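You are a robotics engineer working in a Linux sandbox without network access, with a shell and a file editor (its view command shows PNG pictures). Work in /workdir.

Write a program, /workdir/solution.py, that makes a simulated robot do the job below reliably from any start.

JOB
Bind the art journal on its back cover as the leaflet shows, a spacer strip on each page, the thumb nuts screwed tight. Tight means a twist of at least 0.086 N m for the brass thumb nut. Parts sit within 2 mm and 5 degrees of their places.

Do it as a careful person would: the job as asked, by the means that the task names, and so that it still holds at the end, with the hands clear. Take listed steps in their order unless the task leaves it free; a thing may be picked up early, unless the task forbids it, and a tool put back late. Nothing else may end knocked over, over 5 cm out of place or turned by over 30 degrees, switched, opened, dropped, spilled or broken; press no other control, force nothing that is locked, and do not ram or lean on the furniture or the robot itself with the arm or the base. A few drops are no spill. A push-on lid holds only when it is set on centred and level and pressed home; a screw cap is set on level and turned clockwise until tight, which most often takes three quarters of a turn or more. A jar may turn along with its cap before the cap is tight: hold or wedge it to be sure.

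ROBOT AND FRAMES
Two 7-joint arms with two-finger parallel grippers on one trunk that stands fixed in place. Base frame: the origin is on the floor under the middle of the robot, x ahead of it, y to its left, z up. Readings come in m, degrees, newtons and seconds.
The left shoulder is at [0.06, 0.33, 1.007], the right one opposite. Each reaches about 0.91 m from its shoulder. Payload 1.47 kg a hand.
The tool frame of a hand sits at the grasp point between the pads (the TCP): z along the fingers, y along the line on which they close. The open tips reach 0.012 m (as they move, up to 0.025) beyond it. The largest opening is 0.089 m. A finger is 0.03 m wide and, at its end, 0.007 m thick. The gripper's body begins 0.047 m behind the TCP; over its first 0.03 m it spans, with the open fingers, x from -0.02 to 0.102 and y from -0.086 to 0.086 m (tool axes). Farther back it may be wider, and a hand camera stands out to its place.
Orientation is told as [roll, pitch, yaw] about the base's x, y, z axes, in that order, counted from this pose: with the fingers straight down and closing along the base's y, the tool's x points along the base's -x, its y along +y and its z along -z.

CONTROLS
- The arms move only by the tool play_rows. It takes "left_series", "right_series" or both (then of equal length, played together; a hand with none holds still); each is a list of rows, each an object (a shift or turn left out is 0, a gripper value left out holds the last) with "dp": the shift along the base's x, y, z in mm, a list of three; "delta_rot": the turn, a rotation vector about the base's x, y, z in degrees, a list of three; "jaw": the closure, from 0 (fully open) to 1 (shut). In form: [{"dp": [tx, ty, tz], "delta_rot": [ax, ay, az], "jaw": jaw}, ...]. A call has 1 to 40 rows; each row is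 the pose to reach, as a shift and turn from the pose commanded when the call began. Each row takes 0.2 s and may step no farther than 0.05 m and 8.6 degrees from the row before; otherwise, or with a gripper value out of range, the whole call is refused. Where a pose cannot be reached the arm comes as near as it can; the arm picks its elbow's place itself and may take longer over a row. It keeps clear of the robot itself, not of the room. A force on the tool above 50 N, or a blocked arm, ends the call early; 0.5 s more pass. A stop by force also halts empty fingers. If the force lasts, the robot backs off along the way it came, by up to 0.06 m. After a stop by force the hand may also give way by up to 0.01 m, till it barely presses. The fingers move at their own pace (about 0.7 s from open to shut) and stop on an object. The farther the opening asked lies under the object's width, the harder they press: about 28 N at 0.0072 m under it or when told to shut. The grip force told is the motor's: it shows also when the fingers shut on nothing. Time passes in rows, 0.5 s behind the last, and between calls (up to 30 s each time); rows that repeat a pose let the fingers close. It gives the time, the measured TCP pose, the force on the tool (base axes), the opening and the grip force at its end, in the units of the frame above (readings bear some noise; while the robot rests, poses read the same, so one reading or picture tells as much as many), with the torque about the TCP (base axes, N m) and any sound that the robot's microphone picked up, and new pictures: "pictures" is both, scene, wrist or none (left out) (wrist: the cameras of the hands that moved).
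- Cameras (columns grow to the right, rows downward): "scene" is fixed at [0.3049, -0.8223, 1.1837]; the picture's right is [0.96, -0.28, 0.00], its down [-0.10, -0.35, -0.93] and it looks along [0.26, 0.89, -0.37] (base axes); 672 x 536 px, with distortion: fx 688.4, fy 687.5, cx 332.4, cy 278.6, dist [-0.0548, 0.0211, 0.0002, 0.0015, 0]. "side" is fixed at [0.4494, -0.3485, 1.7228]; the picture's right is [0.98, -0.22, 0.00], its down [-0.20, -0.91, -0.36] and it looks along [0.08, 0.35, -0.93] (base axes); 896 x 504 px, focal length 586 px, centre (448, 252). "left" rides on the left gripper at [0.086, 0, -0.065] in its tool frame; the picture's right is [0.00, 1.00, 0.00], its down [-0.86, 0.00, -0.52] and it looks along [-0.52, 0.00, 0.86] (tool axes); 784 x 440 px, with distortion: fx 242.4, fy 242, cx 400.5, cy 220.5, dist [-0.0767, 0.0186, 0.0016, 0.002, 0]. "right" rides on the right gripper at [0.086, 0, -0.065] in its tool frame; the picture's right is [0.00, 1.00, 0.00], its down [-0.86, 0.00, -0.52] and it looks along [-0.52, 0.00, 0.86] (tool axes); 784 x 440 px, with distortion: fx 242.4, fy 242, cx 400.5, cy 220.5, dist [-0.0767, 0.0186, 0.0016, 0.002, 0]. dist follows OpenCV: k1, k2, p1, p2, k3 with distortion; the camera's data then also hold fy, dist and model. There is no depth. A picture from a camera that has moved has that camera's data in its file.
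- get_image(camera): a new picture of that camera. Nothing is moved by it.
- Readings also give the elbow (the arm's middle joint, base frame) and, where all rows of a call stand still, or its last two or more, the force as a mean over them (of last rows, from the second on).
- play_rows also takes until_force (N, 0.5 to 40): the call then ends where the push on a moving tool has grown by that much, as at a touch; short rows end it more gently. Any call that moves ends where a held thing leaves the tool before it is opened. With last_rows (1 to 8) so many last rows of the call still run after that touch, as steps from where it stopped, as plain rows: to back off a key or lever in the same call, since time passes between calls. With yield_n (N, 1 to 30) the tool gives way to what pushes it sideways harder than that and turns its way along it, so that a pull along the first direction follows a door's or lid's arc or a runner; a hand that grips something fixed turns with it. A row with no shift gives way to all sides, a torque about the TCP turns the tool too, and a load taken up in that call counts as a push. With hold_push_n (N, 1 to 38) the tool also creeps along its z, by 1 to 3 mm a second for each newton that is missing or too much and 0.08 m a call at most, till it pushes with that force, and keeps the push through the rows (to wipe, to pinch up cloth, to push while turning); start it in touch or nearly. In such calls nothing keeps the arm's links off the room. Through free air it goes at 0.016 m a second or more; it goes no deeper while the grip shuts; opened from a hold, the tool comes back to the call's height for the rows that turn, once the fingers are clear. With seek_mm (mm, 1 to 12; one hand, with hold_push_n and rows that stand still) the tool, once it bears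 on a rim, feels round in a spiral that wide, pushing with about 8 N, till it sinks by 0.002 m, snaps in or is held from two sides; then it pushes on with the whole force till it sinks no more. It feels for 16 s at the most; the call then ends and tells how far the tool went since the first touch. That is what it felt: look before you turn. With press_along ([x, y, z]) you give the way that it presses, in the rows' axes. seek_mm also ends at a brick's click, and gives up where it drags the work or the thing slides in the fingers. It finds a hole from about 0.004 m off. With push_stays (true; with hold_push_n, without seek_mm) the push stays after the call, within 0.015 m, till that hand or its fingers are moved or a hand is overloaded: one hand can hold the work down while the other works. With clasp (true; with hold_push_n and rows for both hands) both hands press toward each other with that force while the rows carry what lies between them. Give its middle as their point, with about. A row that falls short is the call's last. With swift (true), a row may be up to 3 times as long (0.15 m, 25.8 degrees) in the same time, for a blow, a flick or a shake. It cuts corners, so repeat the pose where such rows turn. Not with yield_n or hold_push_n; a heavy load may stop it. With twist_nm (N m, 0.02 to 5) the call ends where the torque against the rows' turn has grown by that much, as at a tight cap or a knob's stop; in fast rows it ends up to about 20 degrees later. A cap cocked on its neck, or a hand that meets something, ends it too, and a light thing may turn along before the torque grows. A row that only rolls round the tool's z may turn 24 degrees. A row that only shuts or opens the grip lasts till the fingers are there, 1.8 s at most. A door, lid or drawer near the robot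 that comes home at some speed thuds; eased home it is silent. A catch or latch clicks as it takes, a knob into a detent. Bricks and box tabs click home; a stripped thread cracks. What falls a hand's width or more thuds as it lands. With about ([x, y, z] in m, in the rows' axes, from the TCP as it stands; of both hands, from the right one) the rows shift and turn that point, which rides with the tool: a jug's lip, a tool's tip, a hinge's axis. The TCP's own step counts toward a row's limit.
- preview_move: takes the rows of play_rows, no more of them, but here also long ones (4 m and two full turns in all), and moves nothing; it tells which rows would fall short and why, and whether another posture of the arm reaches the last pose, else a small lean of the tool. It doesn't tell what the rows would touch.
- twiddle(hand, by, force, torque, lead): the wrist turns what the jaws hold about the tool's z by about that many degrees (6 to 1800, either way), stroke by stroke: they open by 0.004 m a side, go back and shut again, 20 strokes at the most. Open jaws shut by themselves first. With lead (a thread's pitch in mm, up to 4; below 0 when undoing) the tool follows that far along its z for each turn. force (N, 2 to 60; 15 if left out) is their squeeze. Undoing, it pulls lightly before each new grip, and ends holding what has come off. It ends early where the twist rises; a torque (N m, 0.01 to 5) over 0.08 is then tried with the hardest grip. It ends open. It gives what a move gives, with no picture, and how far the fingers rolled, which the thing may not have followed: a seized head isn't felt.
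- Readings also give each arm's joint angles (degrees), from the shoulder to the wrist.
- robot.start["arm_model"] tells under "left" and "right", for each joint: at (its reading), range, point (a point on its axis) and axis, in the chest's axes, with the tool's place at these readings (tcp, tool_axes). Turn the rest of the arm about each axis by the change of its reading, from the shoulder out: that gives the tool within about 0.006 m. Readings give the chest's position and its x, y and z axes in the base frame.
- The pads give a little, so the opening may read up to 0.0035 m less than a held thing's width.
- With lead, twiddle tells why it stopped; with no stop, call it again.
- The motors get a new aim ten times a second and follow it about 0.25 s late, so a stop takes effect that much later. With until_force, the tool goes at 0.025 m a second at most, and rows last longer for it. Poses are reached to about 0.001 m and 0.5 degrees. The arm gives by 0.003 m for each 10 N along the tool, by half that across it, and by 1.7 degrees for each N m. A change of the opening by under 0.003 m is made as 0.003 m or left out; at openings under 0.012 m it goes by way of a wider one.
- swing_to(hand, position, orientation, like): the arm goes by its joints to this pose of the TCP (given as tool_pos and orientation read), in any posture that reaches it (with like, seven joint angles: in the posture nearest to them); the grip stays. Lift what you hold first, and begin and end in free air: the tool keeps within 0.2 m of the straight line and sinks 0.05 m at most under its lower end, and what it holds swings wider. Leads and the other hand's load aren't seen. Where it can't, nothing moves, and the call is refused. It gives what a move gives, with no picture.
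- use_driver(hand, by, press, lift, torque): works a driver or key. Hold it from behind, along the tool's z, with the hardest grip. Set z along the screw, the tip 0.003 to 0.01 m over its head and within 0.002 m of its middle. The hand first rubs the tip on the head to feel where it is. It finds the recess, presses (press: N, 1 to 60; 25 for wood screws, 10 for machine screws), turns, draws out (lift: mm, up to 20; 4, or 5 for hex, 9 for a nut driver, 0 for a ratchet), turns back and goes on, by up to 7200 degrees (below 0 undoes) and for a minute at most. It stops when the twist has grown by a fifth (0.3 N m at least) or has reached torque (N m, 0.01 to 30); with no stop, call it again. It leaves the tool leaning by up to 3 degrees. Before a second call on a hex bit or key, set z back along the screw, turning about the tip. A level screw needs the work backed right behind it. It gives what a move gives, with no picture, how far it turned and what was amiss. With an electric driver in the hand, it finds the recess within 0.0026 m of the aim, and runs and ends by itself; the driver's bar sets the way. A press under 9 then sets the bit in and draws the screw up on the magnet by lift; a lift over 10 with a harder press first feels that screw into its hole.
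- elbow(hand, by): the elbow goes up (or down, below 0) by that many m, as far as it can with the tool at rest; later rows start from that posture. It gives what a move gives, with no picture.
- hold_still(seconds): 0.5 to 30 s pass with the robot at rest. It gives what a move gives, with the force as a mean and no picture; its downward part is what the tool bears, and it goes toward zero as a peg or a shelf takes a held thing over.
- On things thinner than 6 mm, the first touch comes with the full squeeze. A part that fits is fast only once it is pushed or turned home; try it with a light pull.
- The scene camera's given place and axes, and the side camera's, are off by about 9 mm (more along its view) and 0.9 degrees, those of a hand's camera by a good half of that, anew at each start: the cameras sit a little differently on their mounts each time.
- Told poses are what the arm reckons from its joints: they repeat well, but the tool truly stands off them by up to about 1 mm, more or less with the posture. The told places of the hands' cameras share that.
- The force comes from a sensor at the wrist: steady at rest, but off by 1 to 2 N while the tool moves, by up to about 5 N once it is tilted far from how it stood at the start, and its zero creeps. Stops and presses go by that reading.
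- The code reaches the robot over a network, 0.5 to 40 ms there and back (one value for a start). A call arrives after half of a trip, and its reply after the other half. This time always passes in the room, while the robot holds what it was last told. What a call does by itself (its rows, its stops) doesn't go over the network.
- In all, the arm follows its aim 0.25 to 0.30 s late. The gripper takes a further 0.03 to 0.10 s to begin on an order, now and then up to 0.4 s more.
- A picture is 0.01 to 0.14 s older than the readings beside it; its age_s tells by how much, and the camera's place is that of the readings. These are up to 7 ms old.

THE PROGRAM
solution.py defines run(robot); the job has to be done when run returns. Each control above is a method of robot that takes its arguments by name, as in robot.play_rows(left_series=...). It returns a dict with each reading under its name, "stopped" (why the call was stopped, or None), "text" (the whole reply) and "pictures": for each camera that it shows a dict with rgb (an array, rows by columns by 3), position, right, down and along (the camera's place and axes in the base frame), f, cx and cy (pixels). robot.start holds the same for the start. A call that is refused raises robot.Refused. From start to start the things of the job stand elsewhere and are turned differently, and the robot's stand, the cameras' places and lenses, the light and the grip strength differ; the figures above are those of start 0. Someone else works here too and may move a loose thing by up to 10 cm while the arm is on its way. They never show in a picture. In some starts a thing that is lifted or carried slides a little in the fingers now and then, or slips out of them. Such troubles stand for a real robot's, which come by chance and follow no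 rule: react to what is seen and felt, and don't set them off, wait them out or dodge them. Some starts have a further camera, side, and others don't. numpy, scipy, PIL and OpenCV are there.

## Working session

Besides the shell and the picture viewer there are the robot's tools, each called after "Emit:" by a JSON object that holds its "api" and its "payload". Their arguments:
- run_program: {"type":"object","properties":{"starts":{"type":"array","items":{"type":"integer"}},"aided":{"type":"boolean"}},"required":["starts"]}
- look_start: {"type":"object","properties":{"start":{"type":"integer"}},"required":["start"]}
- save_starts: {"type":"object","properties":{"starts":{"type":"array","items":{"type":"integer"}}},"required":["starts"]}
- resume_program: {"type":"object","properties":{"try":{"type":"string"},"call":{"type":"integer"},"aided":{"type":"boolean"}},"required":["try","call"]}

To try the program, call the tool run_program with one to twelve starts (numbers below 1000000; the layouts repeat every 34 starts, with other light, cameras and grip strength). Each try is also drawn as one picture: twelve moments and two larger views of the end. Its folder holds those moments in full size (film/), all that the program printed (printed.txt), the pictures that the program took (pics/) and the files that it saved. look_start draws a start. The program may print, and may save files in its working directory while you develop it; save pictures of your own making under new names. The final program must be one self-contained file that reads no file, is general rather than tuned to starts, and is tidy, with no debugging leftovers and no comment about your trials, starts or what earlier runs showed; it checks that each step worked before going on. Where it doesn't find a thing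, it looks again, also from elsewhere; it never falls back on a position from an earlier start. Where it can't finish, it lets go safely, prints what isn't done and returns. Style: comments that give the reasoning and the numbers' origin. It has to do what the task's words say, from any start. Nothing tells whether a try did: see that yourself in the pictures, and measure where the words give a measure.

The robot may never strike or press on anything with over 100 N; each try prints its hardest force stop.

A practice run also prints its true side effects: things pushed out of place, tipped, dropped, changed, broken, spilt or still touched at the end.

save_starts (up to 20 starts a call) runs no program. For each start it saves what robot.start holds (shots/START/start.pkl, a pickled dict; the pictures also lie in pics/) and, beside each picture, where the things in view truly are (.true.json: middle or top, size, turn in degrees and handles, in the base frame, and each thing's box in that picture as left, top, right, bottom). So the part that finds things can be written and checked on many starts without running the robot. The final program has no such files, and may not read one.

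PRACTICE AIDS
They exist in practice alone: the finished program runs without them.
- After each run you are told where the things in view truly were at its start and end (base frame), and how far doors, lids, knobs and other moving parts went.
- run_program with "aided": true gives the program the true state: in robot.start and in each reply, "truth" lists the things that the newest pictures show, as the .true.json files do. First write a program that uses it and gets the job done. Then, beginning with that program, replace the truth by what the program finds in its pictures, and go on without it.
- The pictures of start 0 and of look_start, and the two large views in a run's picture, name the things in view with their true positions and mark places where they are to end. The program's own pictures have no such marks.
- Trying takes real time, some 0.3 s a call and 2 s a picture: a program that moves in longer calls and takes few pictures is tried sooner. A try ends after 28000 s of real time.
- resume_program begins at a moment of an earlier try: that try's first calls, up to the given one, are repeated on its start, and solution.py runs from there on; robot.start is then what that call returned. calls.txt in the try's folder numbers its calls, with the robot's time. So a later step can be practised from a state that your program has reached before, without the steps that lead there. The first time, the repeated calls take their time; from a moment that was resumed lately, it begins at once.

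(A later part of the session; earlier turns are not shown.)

```bash
cd /workdir && cat src/survey.py src/room.py src/plan.py
```

```text
# ---------------------------------------------------------------------------------------------
# Finding the things. `bench` is a level frame under the back cover's middle, x away from the robot.
# ---------------------------------------------------------------------------------------------
def find_bench(views):
    """The bench, to a few cm, from far-off views; None if they do not show it.

    The four pages show in the same place in all views only on the plane in which they lie. The
    back cover is the plate on that plane that is navy all over; the front one bears a label.
    """
    def pages_at(height):   # looked for in all that the arms can reach in front of the robot
        shown, points = plan_view(views, [page.tint for page in PAGES], shift(0.65, 0, height), (0.40, 0.70), 0.006)
        scores = [cv2.blur(s, (11, 11)) for s in shown]
        return sum(s.max() for s in scores), [points.reshape(-1, 3)[s.argmax()] for s in scores]

    height = max(np.arange(0.60, 0.96, 0.02), key=lambda h: pages_at(h)[0])
    height = max(height + np.arange(-0.015, 0.016, 0.005), key=lambda h: pages_at(h)[0])
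    pages, places = pages_at(height)
    middle = shift(np.mean(places, axis=0) - BLUE.thick * Z) @ turn(Z, -90)
    score, pose = search(views, BACK, middle, (0.30, 0.20), swing=45, cell=0.004)[0]
    return pose @ turn(Z, 90) if pages > 0 and score > 0.2 else None


def find_level(spots, bench):
    """The height of the pages' undersides: most of the texture near the bench is the art on them."""
    heights = spots[(abs(apply(invert(bench), spots)) < (0.15, 0.35, 0.06)).all(axis=1), 2]
    alike = abs(heights - heights[:, None]) < 0.003
    return np.median(heights[alike[alike.sum(axis=1).argmax()]]) - BLUE.thick


def find_leaflet(spots, bench):
    """The middle of the leaflet's lower edge (x across it, y up it, z out of it), or None: most
    of the textured spots above and behind the board lie on its plane."""
    local = apply(invert(bench), spots)
    spots = spots[(local[:, 2] > 0.02) & (local[:, 0] > 0) & (np.linalg.norm(local, axis=1) < 0.5)]
    if len(spots) < 30:
        return None
    threes = spots[np.random.default_rng(0).integers(len(spots), size=(300, 3))]
    normals = np.cross(threes[:, 1] - threes[:, 0], threes[:, 2] - threes[:, 0])
    on = abs(spots @ normals.T - (threes[:, 0] * normals).sum(1)) < 0.003 * np.linalg.norm(normals, axis=1)
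    spots = spots[on[:, on.sum(0).argmax()]]
    normal = np.linalg.svd(spots - spots.mean(0), full_matrices=False)[2][2]
    normal *= np.sign(normal[2])
    across = unit(np.cross(Z, normal))
    pose = shift(spots.mean(0))
    pose[:3, :3] = np.transpose([across, np.cross(normal, across), normal])
    # Its margins are blank, so it is taken to stand as nearly behind the book as the print allows.
    printed, half = apply(invert(pose), spots)[:, 0], LEAFLET[0] / 2
    middle = np.clip((invert(pose) @ bench)[0, 3], np.percentile(printed, 99) - half, np.percentile(printed, 1) + half)
    return pose @ shift(middle, (bench[2, 3] - REST - pose[2, 3]) / pose[2, 1], 0)


def covers(kind, pose, point, margin=0.0):
    return (abs(apply(invert(pose), point)[:2]) < (kind.length / 2 + margin, kind.width / 2 + margin)).all()


def find_parts(views, kind, bench, others, half=(0.42, 0.25)):
    """All parts of a kind that lie flat on the rests, the board or the table, as (score, pose), the
    best first. `others` are parts known to be there, whose art must not be mistaken for one."""
    least = {STRIP: 0.5, WASHER: 0.5, NUT: 0.55}.get(kind, 0.3)   # between a part's score and the best of the clutter
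    found = [hit for drop in ((REST, REST + BOARD) if kind is NUT else (0.0,))
             for hit in search(views, kind, bench @ shift(0, 0, -drop) @ turn(Z, -90), half, cell=0.002, count=12)]
    parts = []
    for score, pose in sorted(found, key=lambda hit: -hit[0]):
        taken = [(part.kind, part.pose) for part in others] + [(kind, known) for _, known in parts]
        if score < least or any(covers(*known, pose[:3, 3], 0.004) for known in taken):
            continue
        top = apply(pose, circle(0.005, kind.thick))
        if kind is not NUT or mean_seen([view.share(GOLD, top) for view in views]) > 0.3:
            parts.append((score, pose))
    return parts


class Part:
    def __init__(self, kind, pose):
        self.kind, self.pose = kind, pose
        self.home = pose   # where it lay at first, on its rests
# ---------------------------------------------------------------------------------------------
# What the hands must keep clear of.
# ---------------------------------------------------------------------------------------------
def body_of(kind):
    """The corners of the space that a part takes up, in its own frame."""
    return corners_of(kind.length, kind.width, kind.thick + (ART if kind in (*PAGES, NUT) else 0), kind.round)


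def fixtures_of(part):
    """The bodies that stay where a part lay: the rests under it, or the back cover's brackets and posts."""
    if part.kind is BACK:
        posts = [corners_of(HOLE, HOLE, POST_TOP, True) + (x, BACK.spine, 0) for x in POSTS]
        return [apply(part.pose, body) for body in posts + [corners_of(0.136, 0.068, 0.006)]]
    if part.kind is NUT:
        return []
    if part.kind is WASHER:   # a pedestal with a pin through the hole
        return [apply(part.home, corners_of(0.012, 0.012, WASHER.thick, True))]
    apart, length, width = (0.054, 0.010, 0.011) if part.kind is STRIP else (0.0305, 0.008, 0.030)
    return [apply(part.home, corners_of(length, width, 0) + (x, 0, 0)) for x in (-apart, apart)]


class Room:
    """A map of heights round the bench, the leaflet that leans behind it, and the wall behind that."""
    HALF, CELL = np.array([0.40, 0.60]), 0.001

    def __init__(self, views, bench, leaflet):
        self.bench, self.leaflet = bench, leaflet
        self.level = bench[2, 3]
        # The leaflet's top comes no nearer to the wall than this, so the wall is taken to begin there.
        self.wall = (invert(bench) @ leaflet @ shift(0, LEAFLET[1], 0))[0, 3] + 0.04
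        (pale,), _ = plan_view(views, [PALE], bench @ shift(0, 0, -REST), self.HALF, 2 * self.CELL)
        pale = cv2.morphologyEx(cv2.resize(pale, None, fx=2, fy=2), cv2.MORPH_OPEN, np.ones((9, 9), np.uint8))
        self.ground = np.where(pale < 0, self.level - REST - BOARD, self.level - REST).astype(np.float32)
        for outline in cv2.findContours((pale > 0).astype(np.uint8), cv2.RETR_EXTERNAL, cv2.CHAIN_APPROX_SIMPLE)[0]:
            board = cv2.boxPoints(cv2.minAreaRect(outline))   # a board goes on under the parts that hide it
            cv2.fillConvexPoly(self.ground, board.round().astype(np.int32), self.level - REST)

    def cells(self, points):
        cells = np.round((apply(invert(self.bench), points)[:, :2] + self.HALF) / self.CELL)
        return np.clip(cells, 0, 2 * self.HALF / self.CELL).astype(np.int32)

    def heights(self, parts, without, margin):
        """The map with the parts and fixtures on it, all grown sideways by a margin."""
        bodies = [apply(part.pose, body_of(part.kind)) for part in parts if part is not without]
        heights = self.ground.copy()
        for body in sorted(bodies + [b for part in parts for b in fixtures_of(part)], key=lambda b: b[:, 2].max()):
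            cv2.fillConvexPoly(heights, cv2.convexHull(self.cells(body)), float(body[:, 2].max()))
        return cv2.dilate(heights, cv2.getStructuringElement(cv2.MORPH_ELLIPSE, [2 * round(margin / self.CELL) + 1] * 2))

    def headroom(self, heights, points):
        return (points[:, 2] - heights[tuple(self.cells(points).T[::-1])]).min()

    def sideroom(self, points):
        """How far the points stay from the wall and from the leaflet, which has its stand behind it."""
        across, up, out = apply(invert(self.leaflet), points).T
        leaflet = np.max([abs(across) - LEAFLET[0] / 2, up - LEAFLET[1], out], axis=0)
        return min(leaflet.min(), self.wall - apply(invert(self.bench), points)[:, 0].max())

    def cruising(self, pose, points):
        """The pose, raised until these points of the tool pass over the posts with nuts on them."""
        return shift(0, 0, max(0.0, self.level + POST_TOP + 0.017 - apply(pose, points)[:, 2].min())) @ pose

    def way(self, hand, goal, points):
        """Poses at cruising height from over the hand to over the goal, drawn back from the leaflet if need be."""
        def drawn_back(pose):
            return shift(-self.bench[:3, 0] * max(0.0, (invert(self.bench) @ pose)[0, 3] + 0.05)) @ pose

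        def rooms(poses):
            return [min(0.015, self.sideroom(apply(pose, points))) for pose in poses]

        start, end = self.cruising(hand.aim, points), self.cruising(goal, points)
        ways = []
        for stops in ([], [drawn_back(end)], [drawn_back(start)], [drawn_back(start), drawn_back(end)]):
            legs = zip([start] + stops, stops + [end])
            ways.append([self.cruising(pose, points) for a, b in legs for pose in glide(a, b, hand.bearing if a is start else None)])
        return max(ways, key=lambda poses: round(min(rooms(poses)), 3))
# ---------------------------------------------------------------------------------------------
# Choosing a grasp. The pads pinch a part across its width. The far parts lie beyond the reach of
# an upright hand, so the hand may roll about the line on which it closes: the pads then stay flat
# on the part's edges, and the wrist comes some 5 mm nearer to the shoulder for each degree.
# ---------------------------------------------------------------------------------------------
APPROACH = 0.014   # the jaws come down this much wider than the part


class Grip:
    """A way to hold a kind of part: the point `spot` of the pads' lower edge lies under the point
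    `offset` of the part's middle line, and the hand is rolled and pitched about it."""

    def __init__(self, kind, roll, spot=0.0, offset=0.0, pitch=0.0):
        self.kind, self.offset = kind, offset
        # Thin parts are overlapped by 2.7 mm, so that a small slide does not lose them, and the
        # lower corner of a rolled pad still stays within the rests' height.
        self.below = -0.002 if kind is NUT else 0.0027
        self.pose = (shift(offset, 0, -self.below) @ turn(X, pitch) @ turn(Y, -roll) @ DOWN
                     @ shift(0.0003 * roll - spot, 0, -tip_length(kind.width)))
        self.opening = kind.width + APPROACH
        # Leaning counts against a grip, the more so with the camera on the low side.
        self.handicap = max(roll, -1.5 * roll) + 1500 * abs(spot) + 500 * abs(offset) + 10 * abs(pitch)


@cache
def grips(kind):
    if kind.round:
        return [Grip(kind, roll, spot) for roll in range(-24, 25, 4) for spot in np.arange(-0.009, 0.01, 0.003)
                if abs(spot - 0.0003 * roll) < 0.0101]
    return [Grip(kind, roll, offset=offset) for roll in range(-12, 29, 4) for offset in np.arange(-0.03, 0.031, 0.01)]


def strain(hand, pose, room, opening):
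    """How awkward it is to work at this pose from above, in degrees of lean; infinite if it cannot be done."""
    points = hand_points(opening)
    spare = hand.spare_reach(room.cruising(pose, points))
    gap = room.sideroom(apply(pose, points)) if spare > 0.003 else 0.0
    if gap < 0.004:
        return np.inf
    twisted = abs(bearing_and_lean(pose)[0] + 90 * hand.side)   # the wrist is at ease with the camera facing inward
    return 6 * ramp(spare, 0.015, 0.003) + 30 * ramp(gap, 0.014, 0.004) + 0.03 * twisted


Grasp = namedtuple("Grasp", "hand grip facing seat")


def settle(room, heights, part, grip, facing):
    """The hand's pose for the grip, raised as far as the things around need it, and by how much."""
    pose = part.pose @ turn(Z, facing) @ grip.pose
    points = np.vstack([hand_points(grip.opening), hand_points(part.kind.width)])
    raised = max(0.0, 0.001 - room.headroom(heights, apply(pose, points)))
    return shift(0, 0, raised) @ pose, raised


def choose_grasp(hands, room, parts, part, seat, near):
    """The least awkward way to take the part and bring it to its seat, or None. `near` is the hand that is at work."""
    kind = part.kind
    facings = range(-180, 180, 15 if kind.round else 180)
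    options = []
    for hand, grip in product(hands, grips(kind)):
        takes, sets = ({facing: strain(hand, pose @ turn(Z, facing) @ grip.pose, room, grip.opening) for facing in facings}
                       for pose in (part.pose, seat))
        if kind is NUT:   # it has to be turned at once, clockwise
            sets = {facing: max(sets[wrap(facing - by)] for by in range(0, 61, 15)) for facing in facings}
        for facing in facings:
            seated = facing if kind.spine else min(sets, key=sets.get)
            cost = grip.handicap + takes[facing] + sets[seated] + (0 if hand is near else 6)
            if np.isfinite(cost):
                options.append((cost, Grasp(hand, grip, facing, seat @ turn(Z, seated - facing))))
    maps = [room.heights(parts, part, margin) for margin in (0.002, 0.005)]
    best, chosen = np.inf, None
    for cost, grasp in sorted(options, key=lambda option: option[0]):
        if cost > best:
            break
        needed, wished = (settle(room, heights, part, grasp.grip, grasp.facing)[1] for heights in maps)
        cost += 8000 * needed + 2000 * min(wished - needed, 0.006)
        if cost < best and kind.thick + grasp.grip.below - needed > 0.0007:
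            best, chosen = cost, grasp
    return chosen


def choose_stroke(hand, room, nut):
    """The grip, the facing and the sweep (degrees) of the longest stroke that can turn a nut on its post."""
    facings = np.arange(-180, 181, 10)
    best = (-np.inf,)
    for roll in range(-24, 25, 4):
        grip = Grip(NUT, roll)
        free = [np.isfinite(strain(hand, nut @ turn(Z, facing) @ grip.pose, room, NUT.width + 0.010)) for facing in facings]
        sweep = 0
        for facing, here, before in zip(facings[1:], free[1:], free):
            sweep = sweep + 10 if here and before else 0
            best = max(best, (min(sweep, 200) - 3 * abs(roll), grip, facing, min(sweep, 200)), key=lambda option: option[0])
    return best[1:]
```

```bash
cd /workdir && cat src/job.py; cat tools/build.py tools/devtail.py
```

```text
# ---------------------------------------------------------------------------------------------
# The job.
# ---------------------------------------------------------------------------------------------
# Places from which the left hand looks over its half of the bench (the right one mirrors them):
# TCP from the bench's middle, bearing, lean. The wide spread of bearings settles the camera's mount.
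LOOKOUTS = (((-0.07, 0.16, 0.17), -120, (0, -12)), ((-0.04, 0.20, 0.115), -135, (0, 0)),
            ((-0.06, 0.15, 0.115), -90, (0, 0)), ((-0.06, 0.23, 0.115), -60, (-18, 0)),
            ((-0.06, 0.20, 0.115), 0, (0, -18)), ((-0.06, 0.20, 0.115), 90, (0, 0)))
# Where to try next if a hole misses its post: it takes the tip within 1.4 mm.
SECOND_TRIES = [np.zeros(3)] * 2 + list(circle(0.0015, 0, 6))
TIGHT = 0.18   # N m: twice what is asked, since the wrist's sensor wavers by some 0.03 while it turns


class Setback(Exception):
    """Something did not come off; looking again may mend it."""


class Job:
    def __init__(self, robot):
        self.robot = robot
        self.hands = [Hand(robot, "right"), Hand(robot, "left")]
        self.hand = None      # the hand that is over the bench
        self.room = None
        self.loose, self.stack = [], []

    # ----- Finding the things -----

    def first_look(self):
        pictures = self.robot.start["pictures"]
        views = [View(pictures[name]) for name in ("scene", "side") if name in pictures]
        views += [hand.view(pictures[hand.name]) for hand in self.hands]
        for outward in (0.0, 0.1, None):
            bench = find_bench(views)
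            if bench is not None or outward is None:
                return bench
            for hand in self.hands:
                hand.move(shift(0.02, outward * hand.side, 0.06) @ hand.aim)
                views.append(hand.look())

    def look_round(self, hand, middle, aside):
        self.call(hand)
        views = []
        for place, bearing, (roll, pitch) in LOOKOUTS:
            place = middle + np.multiply(np.add(place, aside), (1, hand.side, 1))
            hand.move(hand_pose(place, bearing * hand.side, (roll * hand.side, pitch, 0)), WIDEST)
            views.append(hand.look())
        return views

    def survey(self):
        bench = self.first_look()
        if bench is None:
            raise Setback("the kit was not found")
        views, spots = {hand: [] for hand in self.hands}, {}
        for aside in ((0, 0, 0), (-0.01, 0.09, 0.01), (-0.03, -0.08, 0.03)):
            for hand in self.hands:
                views[hand] += self.look_round(hand, bench[:3, 3], aside)
                if hand not in spots and (calibrated := calibrate(views[hand])):
                    hand.mount, spots[hand] = calibrated
                    for view in views[hand]:
                        view.remount(hand.mount)
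            if len(spots) == 2 and self.take_stock(sum(views.values(), []), np.vstack(list(spots.values())), bench):
                return
        raise Setback("not all of the kit was found")

    def take_stock(self, views, spots, bench):
        plane = shift(*bench[:2, 3], find_level(spots, bench)) @ turn(Z, -90)
        score, pose = search(views, BACK, plane, (0.1, 0.1), swing=45, cell=0.002)[0]
        pose = level(fit_outline(views, BACK, pose, (0.003, 0.003, 0.0005, 0.1, 0.1, 2)).pose)
        back, bench = Part(BACK, spine_side(views, BACK, pose)), pose @ turn(Z, 90)
        leaflet = find_leaflet(spots, bench)
        self.stack, self.loose = [back], []
        for kind in dict.fromkeys(STEPS):
            found = find_parts(views, kind, bench, self.stack + self.loose)[:STEPS.count(kind)]
            self.loose += [Part(kind, spine_side(views, kind, self.refined(views, kind, pose))) for _, pose in found]
        if score < 0.3 or leaflet is None or len(self.loose) < len(STEPS):
            return False
        self.room = Room(views, bench, leaflet)
        return True

    @staticmethod
    def refined(views, kind, pose):
        showing = [view for view in views if view.share(kind.tint, apply(pose, circle(kind.width / 3, kind.thick))) > 0.2]
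        near = sorted(showing or views, key=lambda view: np.linalg.norm(view.origin - pose[:3, 3]))[:4]
        fit = fit_outline(near, kind, pose, (0.004, 0.004, 0.004, 0.1, 0.1, 2))
        return level(fit.pose) if is_sure(fit) else pose

    def locate(self, part, views):
        """Find a loose part in close views: where it was, else wherever it may have been put."""
        others = [other for other in self.stack + self.loose if other is not part]
        above_rests = part.pose[2, 3] - self.room.level
        for half, drops in ((0.008, [0.0]), (0.12, above_rests + np.array([0, REST, REST + BOARD]))):
            for fit in see_near(views, part.kind, part.pose, half, drops):
                if is_sure(fit) and not any(o.kind is part.kind and covers(o.kind, o.pose, fit.pose[:3, 3]) for o in others):
                    pose = fit.pose if tilt(fit.pose) > 2 else level(fit.pose)
                    moved = distance(pose, part.pose)
                    part.pose = pose if half < 0.01 else spine_side(views, part.kind, pose)
                    if half > 0.01 or moved > 0.008:
                        raise Setback(f"the {part.kind.name} has moved")
                    return
        self.seek(part)

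    def seek(self, part):
        """Look over the whole bench for a part that is lost."""
        others = [other for other in self.stack + self.loose if other is not part]
        for aside in ((0, 0, 0), (-0.01, 0.09, 0.01), (-0.03, -0.08, 0.03)):
            views = sum((self.look_round(hand, self.room.bench[:3, 3], aside) for hand in self.hands), [])
            for _, pose in find_parts(views, part.kind, self.room.bench, others):
                part.pose = spine_side(views, part.kind, self.refined(views, part.kind, pose))
                raise Setback(f"the {part.kind.name} had to be looked for")
        raise Setback(f"the {part.kind.name} is lost")

    def see_book(self):
        """Measure the book by its top sheet, with the hand that is to work on it: it has play in
        its brackets, and each arm has its own small errors."""
        top = [part for part in self.stack if not part.kind.round][-1]
        fit = next(see_near([self.hand.look()], top.kind, top.pose, 0.006, [0.0]), None)
        if fit is None or not is_sure(fit):
            raise Setback("the book was not seen clearly")
        moved = level(fit.pose) @ invert(top.pose)
        moved[2, 3] = 0.0
        for part in self.stack:
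            part.pose = moved @ part.pose

    def seat(self, kind, post):
        """Where the next part is to lie."""
        height = sum(part.kind.thick for part in self.stack if not part.kind.round) + (WASHER.thick if kind is NUT else 0)
        return self.stack[0].pose @ shift(post, BACK.spine - kind.spine, height)

    # ----- Moving about -----

    def call(self, hand):
        """One hand works at a time; the other waits out of its way."""
        if self.hand is not hand:
            self.park()
        self.hand = hand

    def park(self):
        if self.hand:
            if self.room:
                self.travel(self.hand.parking, WIDEST)
            self.hand.move(self.hand.parking, WIDEST)
            self.hand = None

    def travel(self, goal, opening=None, load=np.empty((0, 3))):
        """Go up to cruising height and over to above the goal. `load` are a held part's corners in the tool frame."""
        hand = self.hand
        points = np.vstack([hand_points(hand.opening), hand_points(opening or hand.opening), load])
        up = self.room.cruising(hand.aim, points)
        stopped = hand.move(up, step=0.015) if distance(up, hand.aim) > 0.002 else None
        stopped = stopped or hand.play(self.room.way(hand, goal, points), opening)
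        if stopped:
            raise Setback(f"the {hand.name} arm was stopped: {stopped}")

    # ----- The steps -----

    def pick(self, part, grasp):
        """Look at the part from above and from close by, and take it. Returns its pose in the tool frame."""
        hand, grip, kind = grasp.hand, grasp.grip, part.kind
        heights = self.room.heights(self.stack + self.loose, part, 0.002)
        self.travel(settle(self.room, heights, part, grip, grasp.facing)[0], grip.opening)
        views = [hand.look()]
        self.locate(part, views)
        hand.move(shift(0, 0, kind.thick + 0.016) @ settle(self.room, heights, part, grip, grasp.facing)[0], step=0.02)
        self.locate(part, views + [hand.look()])
        pose, raised = settle(self.room, heights, part, grip, grasp.facing)
        if kind.thick + grip.below - raised < 0.0035:
            # On a bare top the pads get hold only with their very tips, so the top is felt for.
            hand.move(shift(0, 0, -0.006) @ pose, step=0.0015, until_force=3)
            hand.rise(tip_length(kind.width) - tip_length(grip.opening) + 0.0002)
        elif hand.move(pose, step=0.003, until_force=5):
            raise Setback(f"the fingers met something beside the {kind.name}")
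        hand.set_jaws(0.0)
        if not kind.width - 0.0035 < hand.read("gripper_width") < kind.width + 0.002:
            hand.set_jaws(grip.opening)
            raise Setback(f"the {kind.name} was not gripped")
        # The pads draw the part onto their middle line; along them it stays where it was seen.
        along, _, up = (invert(hand.measured @ invert(grip.pose)) @ part.pose)[:3, 3]
        return invert(grip.pose) @ shift(along, 0, up)

    def carry(self, part, grasp, hold):
        """Bring the part over its seat and see how it lies in the fingers now."""
        hand = grasp.hand
        try:
            self.travel(grasp.seat @ turn(Z, grasp.facing) @ invert(hold), load=apply(hold, body_of(part.kind)))
            view = hand.look()
        finally:
            part.pose = hand.measured @ hold
        if hand.read("gripper_width") < part.kind.width - 0.0035:
            raise Setback(f"the {part.kind.name} slipped from the fingers")
        part.pose = see_held(view, grasp.grip, part.pose).pose
        return invert(hand.measured) @ part.pose

    def put_back(self, part, place):
        """If the part is still in the hand, lay it down where it came from."""
        hand = self.hand
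        if hand.opening == 0 and hand.read("gripper_width") > part.kind.width - 0.0035:
            hold = invert(hand.measured) @ part.pose
            self.travel(place @ invert(hold), load=apply(hold, body_of(part.kind)))
            hand.move(place @ invert(hold), step=0.003, until_force=4)
            part.pose = place
        hand.set_jaws(part.kind.width + 0.012)

    def thread(self, part, grasp, hold):
        """Lower a sheet or a washer over the posts and let go of it on the stack."""
        hand, kind = grasp.hand, part.kind
        tips = self.stack[0].pose[2, 3] + POST_TOP - grasp.seat[2, 3]
        for miss in SECOND_TRIES:
            hold = self.carry(part, grasp, hold)
            seated = grasp.seat @ turn(Z, grasp.facing) @ shift(miss) @ invert(hold)
            hand.move(shift(0, 0, tips + 0.003) @ seated, step=0.01)
            hand.move(shift(0, 0, tips - 0.005) @ seated, step=0.001, until_force=3)
            if hand.measured[2, 3] - seated[2, 3] < tips - 0.0025:
                break
        else:
            raise Setback(f"the {kind.name} did not go over the posts")
        # The fingertips reach below the part, so it slides the last few mm by its own weight.
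        overhang = grasp.seat[2, 3] - apply(seated, hand_points(kind.width))[:, 2].min()
        for _ in range(3):
            if not hand.move(shift(0, 0, overhang + 0.001) @ seated, step=0.002, until_force=7):
                break
        hand.set_jaws(kind.width + 0.012)
        part.pose = grasp.seat

    def screw(self, part, grasp, hold):
        """Set a nut on its post and turn it down until it is tight."""
        hand = grasp.hand
        tips = self.stack[0].pose[2, 3] + POST_TOP - grasp.seat[2, 3]
        hold = self.carry(part, grasp, hold)
        seated = grasp.seat @ turn(Z, grasp.facing) @ invert(hold)

        def sink(aside):
            hand.move(shift(aside + (tips + 0.003) * Z) @ seated, step=0.01)
            hand.move(shift(aside + (tips - NUT_SINKS - 0.003) * Z) @ seated, step=0.001, until_force=3)
            return hand.measured[2, 3]

        # The hole is out of sight, so it is felt: the nut sinks lower there than with its rim on the tip.
        rim = sink(0.0055 * seated[:3, 1])
        for miss in SECOND_TRIES + list(circle(0.003, 0, 12)):
            hand.rise(0.004)
            if rim - sink(miss) > NUT_SINKS / 2:
                break
        else:
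            raise Setback("the nut did not go onto its post")
        axis = level(hand.measured @ hold)
        hand.play(self.stroke(axis, invert(axis) @ hand.aim, 60), hold_push_n=3, press_along=[0, 0, -1])
        hand.set_jaws(NUT.width + 0.010)
        part.pose = shift(*axis[:2, 3], grasp.seat[2, 3])
        self.tighten(part)

    @staticmethod
    def stroke(axis, grip, degrees, start=0):
        """The poses of a hand that turns a nut clockwise by so many degrees."""
        return [axis @ turn(Z, start - by) @ grip for by in np.linspace(0, degrees, int(np.ceil(abs(degrees) / 8)) + 1)[1:]]

    def tighten(self, part):
        hand = self.hand
        grip, start, sweep = choose_stroke(hand, self.room, part.pose)
        axis = shift(0, 0, 0.0015) @ part.pose
        self.travel(axis @ turn(Z, start) @ grip.pose, NUT.width + 0.010)
        if hand.move(axis @ turn(Z, start) @ grip.pose, step=0.004, until_force=5):
            raise Setback("the fingers met something beside the nut")
        turned = 0
        while turned < 10 * 360:
            hand.set_jaws(0.0)
            if not NUT.width - 0.0035 < hand.read("gripper_width") < NUT.width + 0.002:
                raise Setback("the nut is not on its post")
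            before, stops = hand.bearing, 0
            while stops < 3 and before - hand.bearing < sweep - 5:
                done = before - hand.bearing
                stopped = hand.play(self.stroke(axis, grip.pose, sweep - done, start - done), twist_nm=TIGHT)
                stops = stops + 1 if stopped and before - hand.bearing < done + 15 else int(bool(stopped))
            turned += before - hand.bearing
            hand.set_jaws(NUT.width + 0.010)
            if stops == 3:
                return
            done = before - hand.bearing
            hand.play(self.stroke(axis, grip.pose, -done, start - done))
        raise Setback("the nut does not get tight")

    def check_seated(self, part):
        """See the part lie on the stack."""
        self.travel(self.hand.aim, WIDEST)
        view = self.hand.look()
        if part.kind is NUT:
            return
        grid = np.array(list(product(np.arange(-0.001, 0.03, 0.0005), np.arange(-0.001, 0.0011, 0.0005), [0] if part.kind.round else np.arange(-6, 6.1, 2))))
        poses = np.array([part.pose @ shift(0, y, z) @ turn(Y, tip) for z, y, tip in grid])
        pose = best_on_edges(view, part.kind, poses, 0.02 * np.linalg.norm(grid / (0.02, 0.002, 6), axis=1))
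        fit = fit_outline([view], part.kind, pose, (0.0007, 0.0007, 0.002, 2, 2, 1), (2.5, 2, 1.5))
        if not is_sure(fit) or distance(fit.pose, part.pose) > 0.0025:
            print("not seated?", part.kind.name, (invert(part.pose) @ fit.pose)[:3, 3], fit.support)

    def add(self, kind, post):
        """Put the nearest part of a kind on the stack."""
        for attempt in range(4):
            try:
                hand = self.hand or self.hands[0]
                parts = sorted((part for part in self.loose if part.kind is kind), key=lambda part: np.linalg.norm(part.pose[:3, 3] - hand.shoulder))
                part = parts[0]
                grasp = choose_grasp(self.hands, self.room, self.stack + self.loose, part, self.seat(kind, post), self.hand)
                if grasp is None:
                    raise Setback(f"the {kind.name} cannot be reached")
                self.call(grasp.hand)
                self.travel(grasp.seat @ turn(Z, grasp.facing) @ grasp.grip.pose, WIDEST)
                before = self.seat(kind, post)
                self.see_book()
                grasp = grasp._replace(seat=self.seat(kind, post) @ invert(before) @ grasp.seat)
                hold = self.pick(part, grasp)
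                taken_from = part.pose
                try:
                    (self.screw if kind is NUT else self.thread)(part, grasp, hold)
                except Setback:
                    self.put_back(part, taken_from)
                    raise
                self.check_seated(part)
                self.loose.remove(part)
                self.stack.append(part)
                return
            except Setback as setback:
                print(f"{setback}; trying again")
        raise Setback(f"the {kind.name} could not be put on")


def run(robot):
    job = Job(robot)
    try:
        job.survey()
        for number, kind in enumerate(STEPS):
            job.add(kind, POSTS[number % 2] if kind.round else 0.0)
        print("The journal is bound.")
    except (Setback, robot.Refused) as trouble:
        print(f"Not done: {trouble}")
    job.park()
import sys
parts=[open(f'/workdir/src/{f}.py').read().strip('\n') for f in('head','geometry','kit','gripper','camera','vision','survey','room','plan','job')]
s='\n\n\n'.join(parts)+'\n'
if '--dev' in sys.argv: s+=open('/workdir/tools/devtail.py').read()
for a in sys.argv[1:]:
    if a.endswith('.py'): s+='\n\n'+open(a).read()
compile(s,'solution.py','exec');open('/workdir/solution.py','w').write(s);print(len(s.split('\n')),'lines')


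# ===== DEV TAIL (not in the final program) =====
import pickle as _pk, time as _tm, traceback as _tb, sys as _sys
_LOG = open('log.txt', 'w', buffering=1) if not globals().get('_REPLAY') else _sys.stdout
_REC = []; _TRUTH = [None]; _NPIC = [0]
def _f(v, k=1000, d=1): return '(' + ' '.join('%.*f' % (d, x * k) for x in np.ravel(v)) + ')'
def _log(*a): print(*a, file=_LOG)
def _pz(p): return _f(p[:3, 3]) + ' yaw %.1f tip %s' % (azimuth(p[:3, 0]), _f(np.degrees(np.arcsin(p[2, :2])), 1))
def _tr(kind, pose):
    key = {'washer': 'cream washer', 'thumb nut': 'brass thumb nut'}.get(kind.name, kind.name)
    T = [t for t in _TRUTH[0] or [] if t['name'] == key]
    if not T: return ''
    t = min(T, key=lambda t: np.linalg.norm(np.array(t['centre']) - pose[:3, 3]))
    return ' TRUE %s z %s yaw %s tilt %s' % (_f(t['centre'][:2], d=0), _f(t['foot_top_z'], d=0), t['yaw'], t['tilt'])
class _Rec:
    def __init__(s, robot): s._r = robot; s.start = robot.start; s.Refused = robot.Refused; s.keep('start', {}, robot.start)
    def keep(s, name, kw, r):
        q = dict(r); q['pictures'] = {n: {k: v for k, v in p.items() if k != 'rgb'} for n, p in (r.get('pictures') or {}).items()}
        _REC.append((name, kw, q))
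        if r.get('truth') is not None: _TRUTH[0] = r['truth']
    def __getattr__(s, name):
        def call(**kw):
            r = getattr(s._r, name)(**kw); s.keep(name, kw, r)
            if name == 'get_image': _NPIC[0] += 1; _log('  #%d pic %d %s' % (len(_REC) - 1, _NPIC[0], kw['camera']))
            elif name != 'hold_still':
                h = kw.get('hand') or ('left' if 'left_series' in kw else 'right'); rows = kw.get(h + '_series', [])
                extra = [l for l in r['text'].split('\n') if not l.startswith(('left', 'right', 'time', 'chest', 'stopped'))]
                _log('  #%d t%.0f %s n%d %s %s F%s Tz%.2f w%.1f %s %s' % (len(_REC) - 1, r['time'], h[0], len(rows), ' '.join('%s=%s' % (k[:5], v) for k, v in kw.items() if not k.endswith('series')), _f(r[h + '_tool_pos']), _f(r[h + '_wrist_force'], 1), r[h + '_wrist_torque'][2], r[h + '_gripper_width'] * 1000, ('STOP ' + r['stopped'][:75]) if r['stopped'] else '', extra or ''))
            return r
        return call
def _wrap(name, show, owner=None):
    old = getattr(owner, name) if owner else globals()[name]
    def new(*a, **k):
        r = old(*a, **k); show(r, *a, **k); return r
    setattr(owner, name, new) if owner else globals().__setitem__(name, new)
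_wrap('fit_outline', lambda r, v, kind, *a, **k: _log('    fit', kind.name, len(v), _pz(r.pose), 'sup', _f(r.support, 1, 2), 'b%.2f' % r.bias, _tr(kind, r.pose)))
_wrap('choose_grasp', lambda r, hands, room, parts, part, *a, **k: _log('== %s %s' % (part.kind.name, _pz(part.pose)), r and '%s roll %.0f pitch %.0f off %.0f h%.0f facing %s' % (r.hand.name, np.degrees(np.arcsin(r.grip.pose[2, 0])), np.degrees(np.arcsin(r.grip.pose[2, 1])), r.grip.offset * 1000, r.grip.handicap, r.facing), 'cpu %.0f wall %.0f' % (_tm.process_time(), _tm.time() - _T0)))
_wrap('choose_stroke', lambda r, *a, **k: _log('    stroke', r[0].handicap, r[1:]))
_wrap('calibrate', lambda r, *a, **k: _log('    mount', r and (_f(r[0]), len(r[1]))))
_wrap('find_bench', lambda r, *a, **k: _log('    bench', None if r is None else _pz(r)))
_wrap('carry', lambda r, job, part, grasp, hold: _log('    hold change', _pz(invert(hold) @ r), 'vs grip', _pz(grasp.grip.pose @ r), 'seat', _pz(grasp.seat)), Job)
_oi = Setback.__init__
def _ni(s, *a): _oi(s, *a); _log('!! SETBACK', *a)
Setback.__init__ = _ni
_run = run; _T0 = _tm.time()
def run(robot):
    try: _run(_Rec(robot))
    except Exception: _log(_tb.format_exc()); print(_tb.format_exc()[-600:])
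    finally:
        _log('END cpu %.0f wall %.0f' % (_tm.process_time(), _tm.time() - _T0))
        if not globals().get('_REPLAY'): _pk.dump(_REC, open('rec.pkl', 'wb'))
```

```bash
cd /workdir && cat tools/x2.py; grep -h EVENT runs/011_start*/log.txt | cut -c1-170 | head -100
```

```text
def _run(robot):
    job=Job(robot);R,L=job.hands
    T=robot.start['truth'];g=[t for t in T if t['name']=='pink page'][0];B=np.array([g['centre'][0]+.022,g['centre'][1]-.236,.757])
    def tr(name,p):
        c=[t for t in _TRUTH[0] if name in t['name']]
        return min(c,key=lambda t:np.linalg.norm(np.array(t['centre'])-p)) if c else None
    seq=[(L,'blue',BLUE,-106,236,.0055),(L,'strip',STRIP,-76,76,.0055),(L,'pink',PINK,-22,236,.0055),(L,'strip',STRIP,-120,76,.0055),(R,'yellow',YELLOW,-22,-236,.0055),(R,'strip',STRIP,-76,-76,.0055),(R,'washer',WASHER,-106,-205,.0055),(R,'washer',WASHER,-106,-265,.001)]
    for hand,name,kind,x,y,below in seq:
        job.call(hand)
        p=B+[x/1e3,y/1e3,0];at=lambda p,z:hand_pose(p+[0,0,z-below+tip_length(kind.width)],-90*hand.side)
        hand.move(at(p,.06),kind.width+.014);hand.look();t=tr(name,p)
        if t is None or np.linalg.norm(np.array(t['centre'])-p)>.005: _log('EVENT moved',name,t);continue
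        hand.move(at(p,.015));hand.move(at(p,0),step=.003,until_force=5);hand.set_jaws(0)
        _log('EVENT grip',name,hand.read('gripper_width'))
        st=hand.rise(.06,step=.015)
        for goal in (B,p):
            st=st or hand.move(at(goal,.06))
            v=hand.look();q=hand.measured[:3,3]-[0,0,tip_length(kind.width)-below];t=tr(name,q)
            if st: _log('EVENT slip',name,st[:22],_f(q-B),t and (_f(t['centre']-B),t['tilt'],t['yaw']));break
            f=see_held(v,Grip(kind,0),shift(q)@turn(Z,-90))
            _log('EVENT held',name,'true',_f([*(t['centre'][:2]-q[:2]),np.mean(t['foot_top_z'])-(kind.thick+(.003 if kind in PAGES else 0))/2-q[2]]),t['tilt'])
        if st: hand.set_jaws(.089);hand.look();continue
        hand.move(at(p,.012),step=.02);st=hand.move(at(p,0),step=.003,until_force=3);hand.set_jaws(kind.width+.012);hand.rise(.06)
        if st and 'left the' in st: _log('EVENT slip down',name)
    hand.reading=robot.get_image(camera='scene')
EVENT grip blue 0.0547
EVENT held blue true (0.3 1.1 -0.2) 1
EVENT held blue true (-0.5 1.0 0.1) 1
EVENT grip strip 0.0148
EVENT held strip true (0.2 -0.7 0.1) 0
EVENT held strip true (-0.4 -0.2 -0.1) 0
EVENT grip pink 0.0547
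EVENT held pink true (0.5 -0.1 0.2) 0
EVENT held pink true (0.0 0.1 0.4) 0
EVENT grip strip 0.0148
EVENT held strip true (0.7 -0.1 0.3) 0
EVENT held strip true (0.2 -0.2 0.7) 0
EVENT grip yellow 0.0547
EVENT held yellow true (0.9 0.1 -0.4) 1
EVENT held yellow true (0.0 -0.4 -0.3) 1
EVENT grip strip 0.0151
EVENT held strip true (0.1 0.2 0.5) 3
EVENT held strip true (0.7 0.3 -0.1) 3
EVENT grip washer 0.0187
EVENT held washer true (0.1 -1.2 0.2) 0
EVENT held washer true (-0.2 -0.5 -0.5) 0
EVENT grip washer 0.0187
EVENT held washer true (0.4 0.1 0.6) 1
EVENT held washer true (0.5 0.0 0.3) 1
EVENT grip blue 0.0549
EVENT held blue true (0.6 0.4 -0.3) 0
EVENT held blue true (0.3 0.4 -0.4) 0
EVENT grip strip 0.0149
EVENT held strip true (0.4 -0.2 0.3) 0
EVENT held strip true (-0.5 0.1 0.6) 0
EVENT grip pink 0.0549
EVENT held pink true (0.0 0.7 0.8) 1
EVENT held pink true (0.3 0.2 0.9) 1
EVENT grip strip 0.0149
EVENT held strip true (-0.2 0.3 -0.4) 1
EVENT held strip true (0.5 -0.4 0.1) 1
EVENT grip yellow 0.0549
EVENT held yellow true (0.6 -0.1 0.0) 1
EVENT held yellow true (-0.1 -0.3 0.2) 1
EVENT grip strip 0.0149
EVENT held strip true (-0.1 0.3 0.3) 0
EVENT held strip true (0.6 0.0 0.1) 0
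EVENT grip washer 0.0189
EVENT held washer true (0.0 0.1 -0.6) 0
EVENT held washer true (0.4 -0.4 2.1) 0
EVENT grip washer 0.0189
EVENT held washer true (0.5 -0.1 0.1) 2
EVENT held washer true (-0.2 -0.2 -0.0) 2
EVENT grip blue 0.0547
EVENT held blue true (0.4 -0.2 0.3) 1
EVENT held blue true (0.3 0.2 -4.0) 1
EVENT grip strip 0.0148
EVENT held strip true (0.0 -0.1 0.2) 0
EVENT held strip true (0.3 -0.8 0.3) 0
EVENT grip pink 0.0552
EVENT held pink true (0.1 0.8 -0.3) 0
EVENT held pink true (0.1 -0.2 -0.6) 0
EVENT grip strip 0.0148
EVENT held strip true (-0.1 0.1 0.3) 0
EVENT held strip true (-0.6 0.1 0.2) 0
EVENT grip yellow 0.0547
EVENT held yellow true (-0.3 -0.2 0.7) 0
EVENT held yellow true (-0.4 -0.4 0.0) 0
EVENT grip strip 0.0148
EVENT held strip true (0.0 -0.1 0.7) 0
EVENT held strip true (0.1 -0.1 0.7) 0
EVENT grip washer 0.0188
EVENT held washer true (0.2 -0.1 0.8) 1
EVENT held washer true (0.1 -0.7 0.1) 1
EVENT grip washer 0.0188
EVENT held washer true (0.0 0.0 1.0) 2
EVENT held washer true (0.4 -0.4 0.6) 2
EVENT grip blue 0.0547
EVENT held blue true (-0.4 0.1 0.8) 1
EVENT held blue true (0.2 -0.8 0.6) 1
EVENT grip strip 0.0148
EVENT held strip true (-0.1 -0.9 0.3) 0
EVENT held strip true (-0.1 0.0 0.1) 0
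EVENT grip pink 0.0547
EVENT held pink true (-0.8 0.4 -0.2) 1
EVENT held pink true (-0.3 0.5 0.1) 1
EVENT grip strip 0.0148
EVENT held strip true (-0.2 0.2 0.6) 0
EVENT held strip true (-0.8 0.1 0.2) 0
EVENT grip yellow 0.0547
EVENT held yellow true (-0.3 1.1 0.6) 3
EVENT held yellow true (0.2 0.1 0.7) 3
EVENT grip strip 0.0148
EVENT held strip true (-0.1 1.1 0.1) 0
EVENT held strip true (-0.1 0.7 0.5) 0
EVENT grip washer 0.0189
EVENT held washer true (-0.1 0.0 -0.4) 1
EVENT held washer true (0.9 -0.1 -0.1) 1
EVENT grip washer 0.0189
EVENT held washer true (0.1 1.3 0.4) 2
EVENT held washer true (0.4 0.0 0.6) 2
EVENT grip blue 0.0549
EVENT held blue true (0.1 0.1 0.4) 1
EVENT held blue true (-0.2 -0.1 0.5) 1
EVENT grip strip 0.0147
```

```bash
cd /workdir && python3 - <<'E'
import re,glob
for f in sorted(glob.glob('runs/011_start*/log.txt')):
    n=0
    for l in open(f):
        if not l.startswith('EVENT'): continue
        m=re.match(r'EVENT held (\w+) true \((.*)\) (\S+)',l)
        if m:
            n+=1
            v=[float(x) for x in m.group(2).split()]
            if max(map(abs,v))>1.4 or float(m.group(3))>3: print(f[5:16],l.strip())
        elif 'grip' not in l: print(f[5:16],l.strip()[:200])
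    print(f,n)
E
grep -h "STOP" runs/011_start*/log.txt | grep -v until | cut -c1-200 | head
```

```text
runs/011_start13/log.txt 16
011_start14 EVENT held washer true (0.4 -0.4 2.1) 0
runs/011_start14/log.txt 16
011_start2/ EVENT held blue true (0.3 0.2 -4.0) 1
runs/011_start2/log.txt 16
runs/011_start3/log.txt 16
runs/011_start39/log.txt 16
011_start4/ EVENT held strip true (-0.1 0.3 -1.5) 0
runs/011_start4/log.txt 16
runs/011_start48/log.txt 16
011_start5/ EVENT held washer true (-0.3 0.3 2.6) 0
runs/011_start5/log.txt 16
011_start6/ EVENT held blue true (0.5 -0.9 -3.9) 1
011_start6/ EVENT held blue true (0.1 -1.1 -3.6) 0
011_start6/ EVENT held washer true (0.1 0.0 2.6) 2
011_start6/ EVENT slip washer stopped in row 8 (righ (-2.2 -7.8 59.5) ('(-28.0 -72.0 0.0)', 47, -144.0)
runs/011_start6/log.txt 14
runs/011_start7/log.txt 16
  #128 t154 r n8  (645.6 -83.1 841.2) F(0.2 -0.3 0.1) Tz0.01 w0.0 STOP stopped in row 8 (right hand): the held thing left the tool; the commanded  
```

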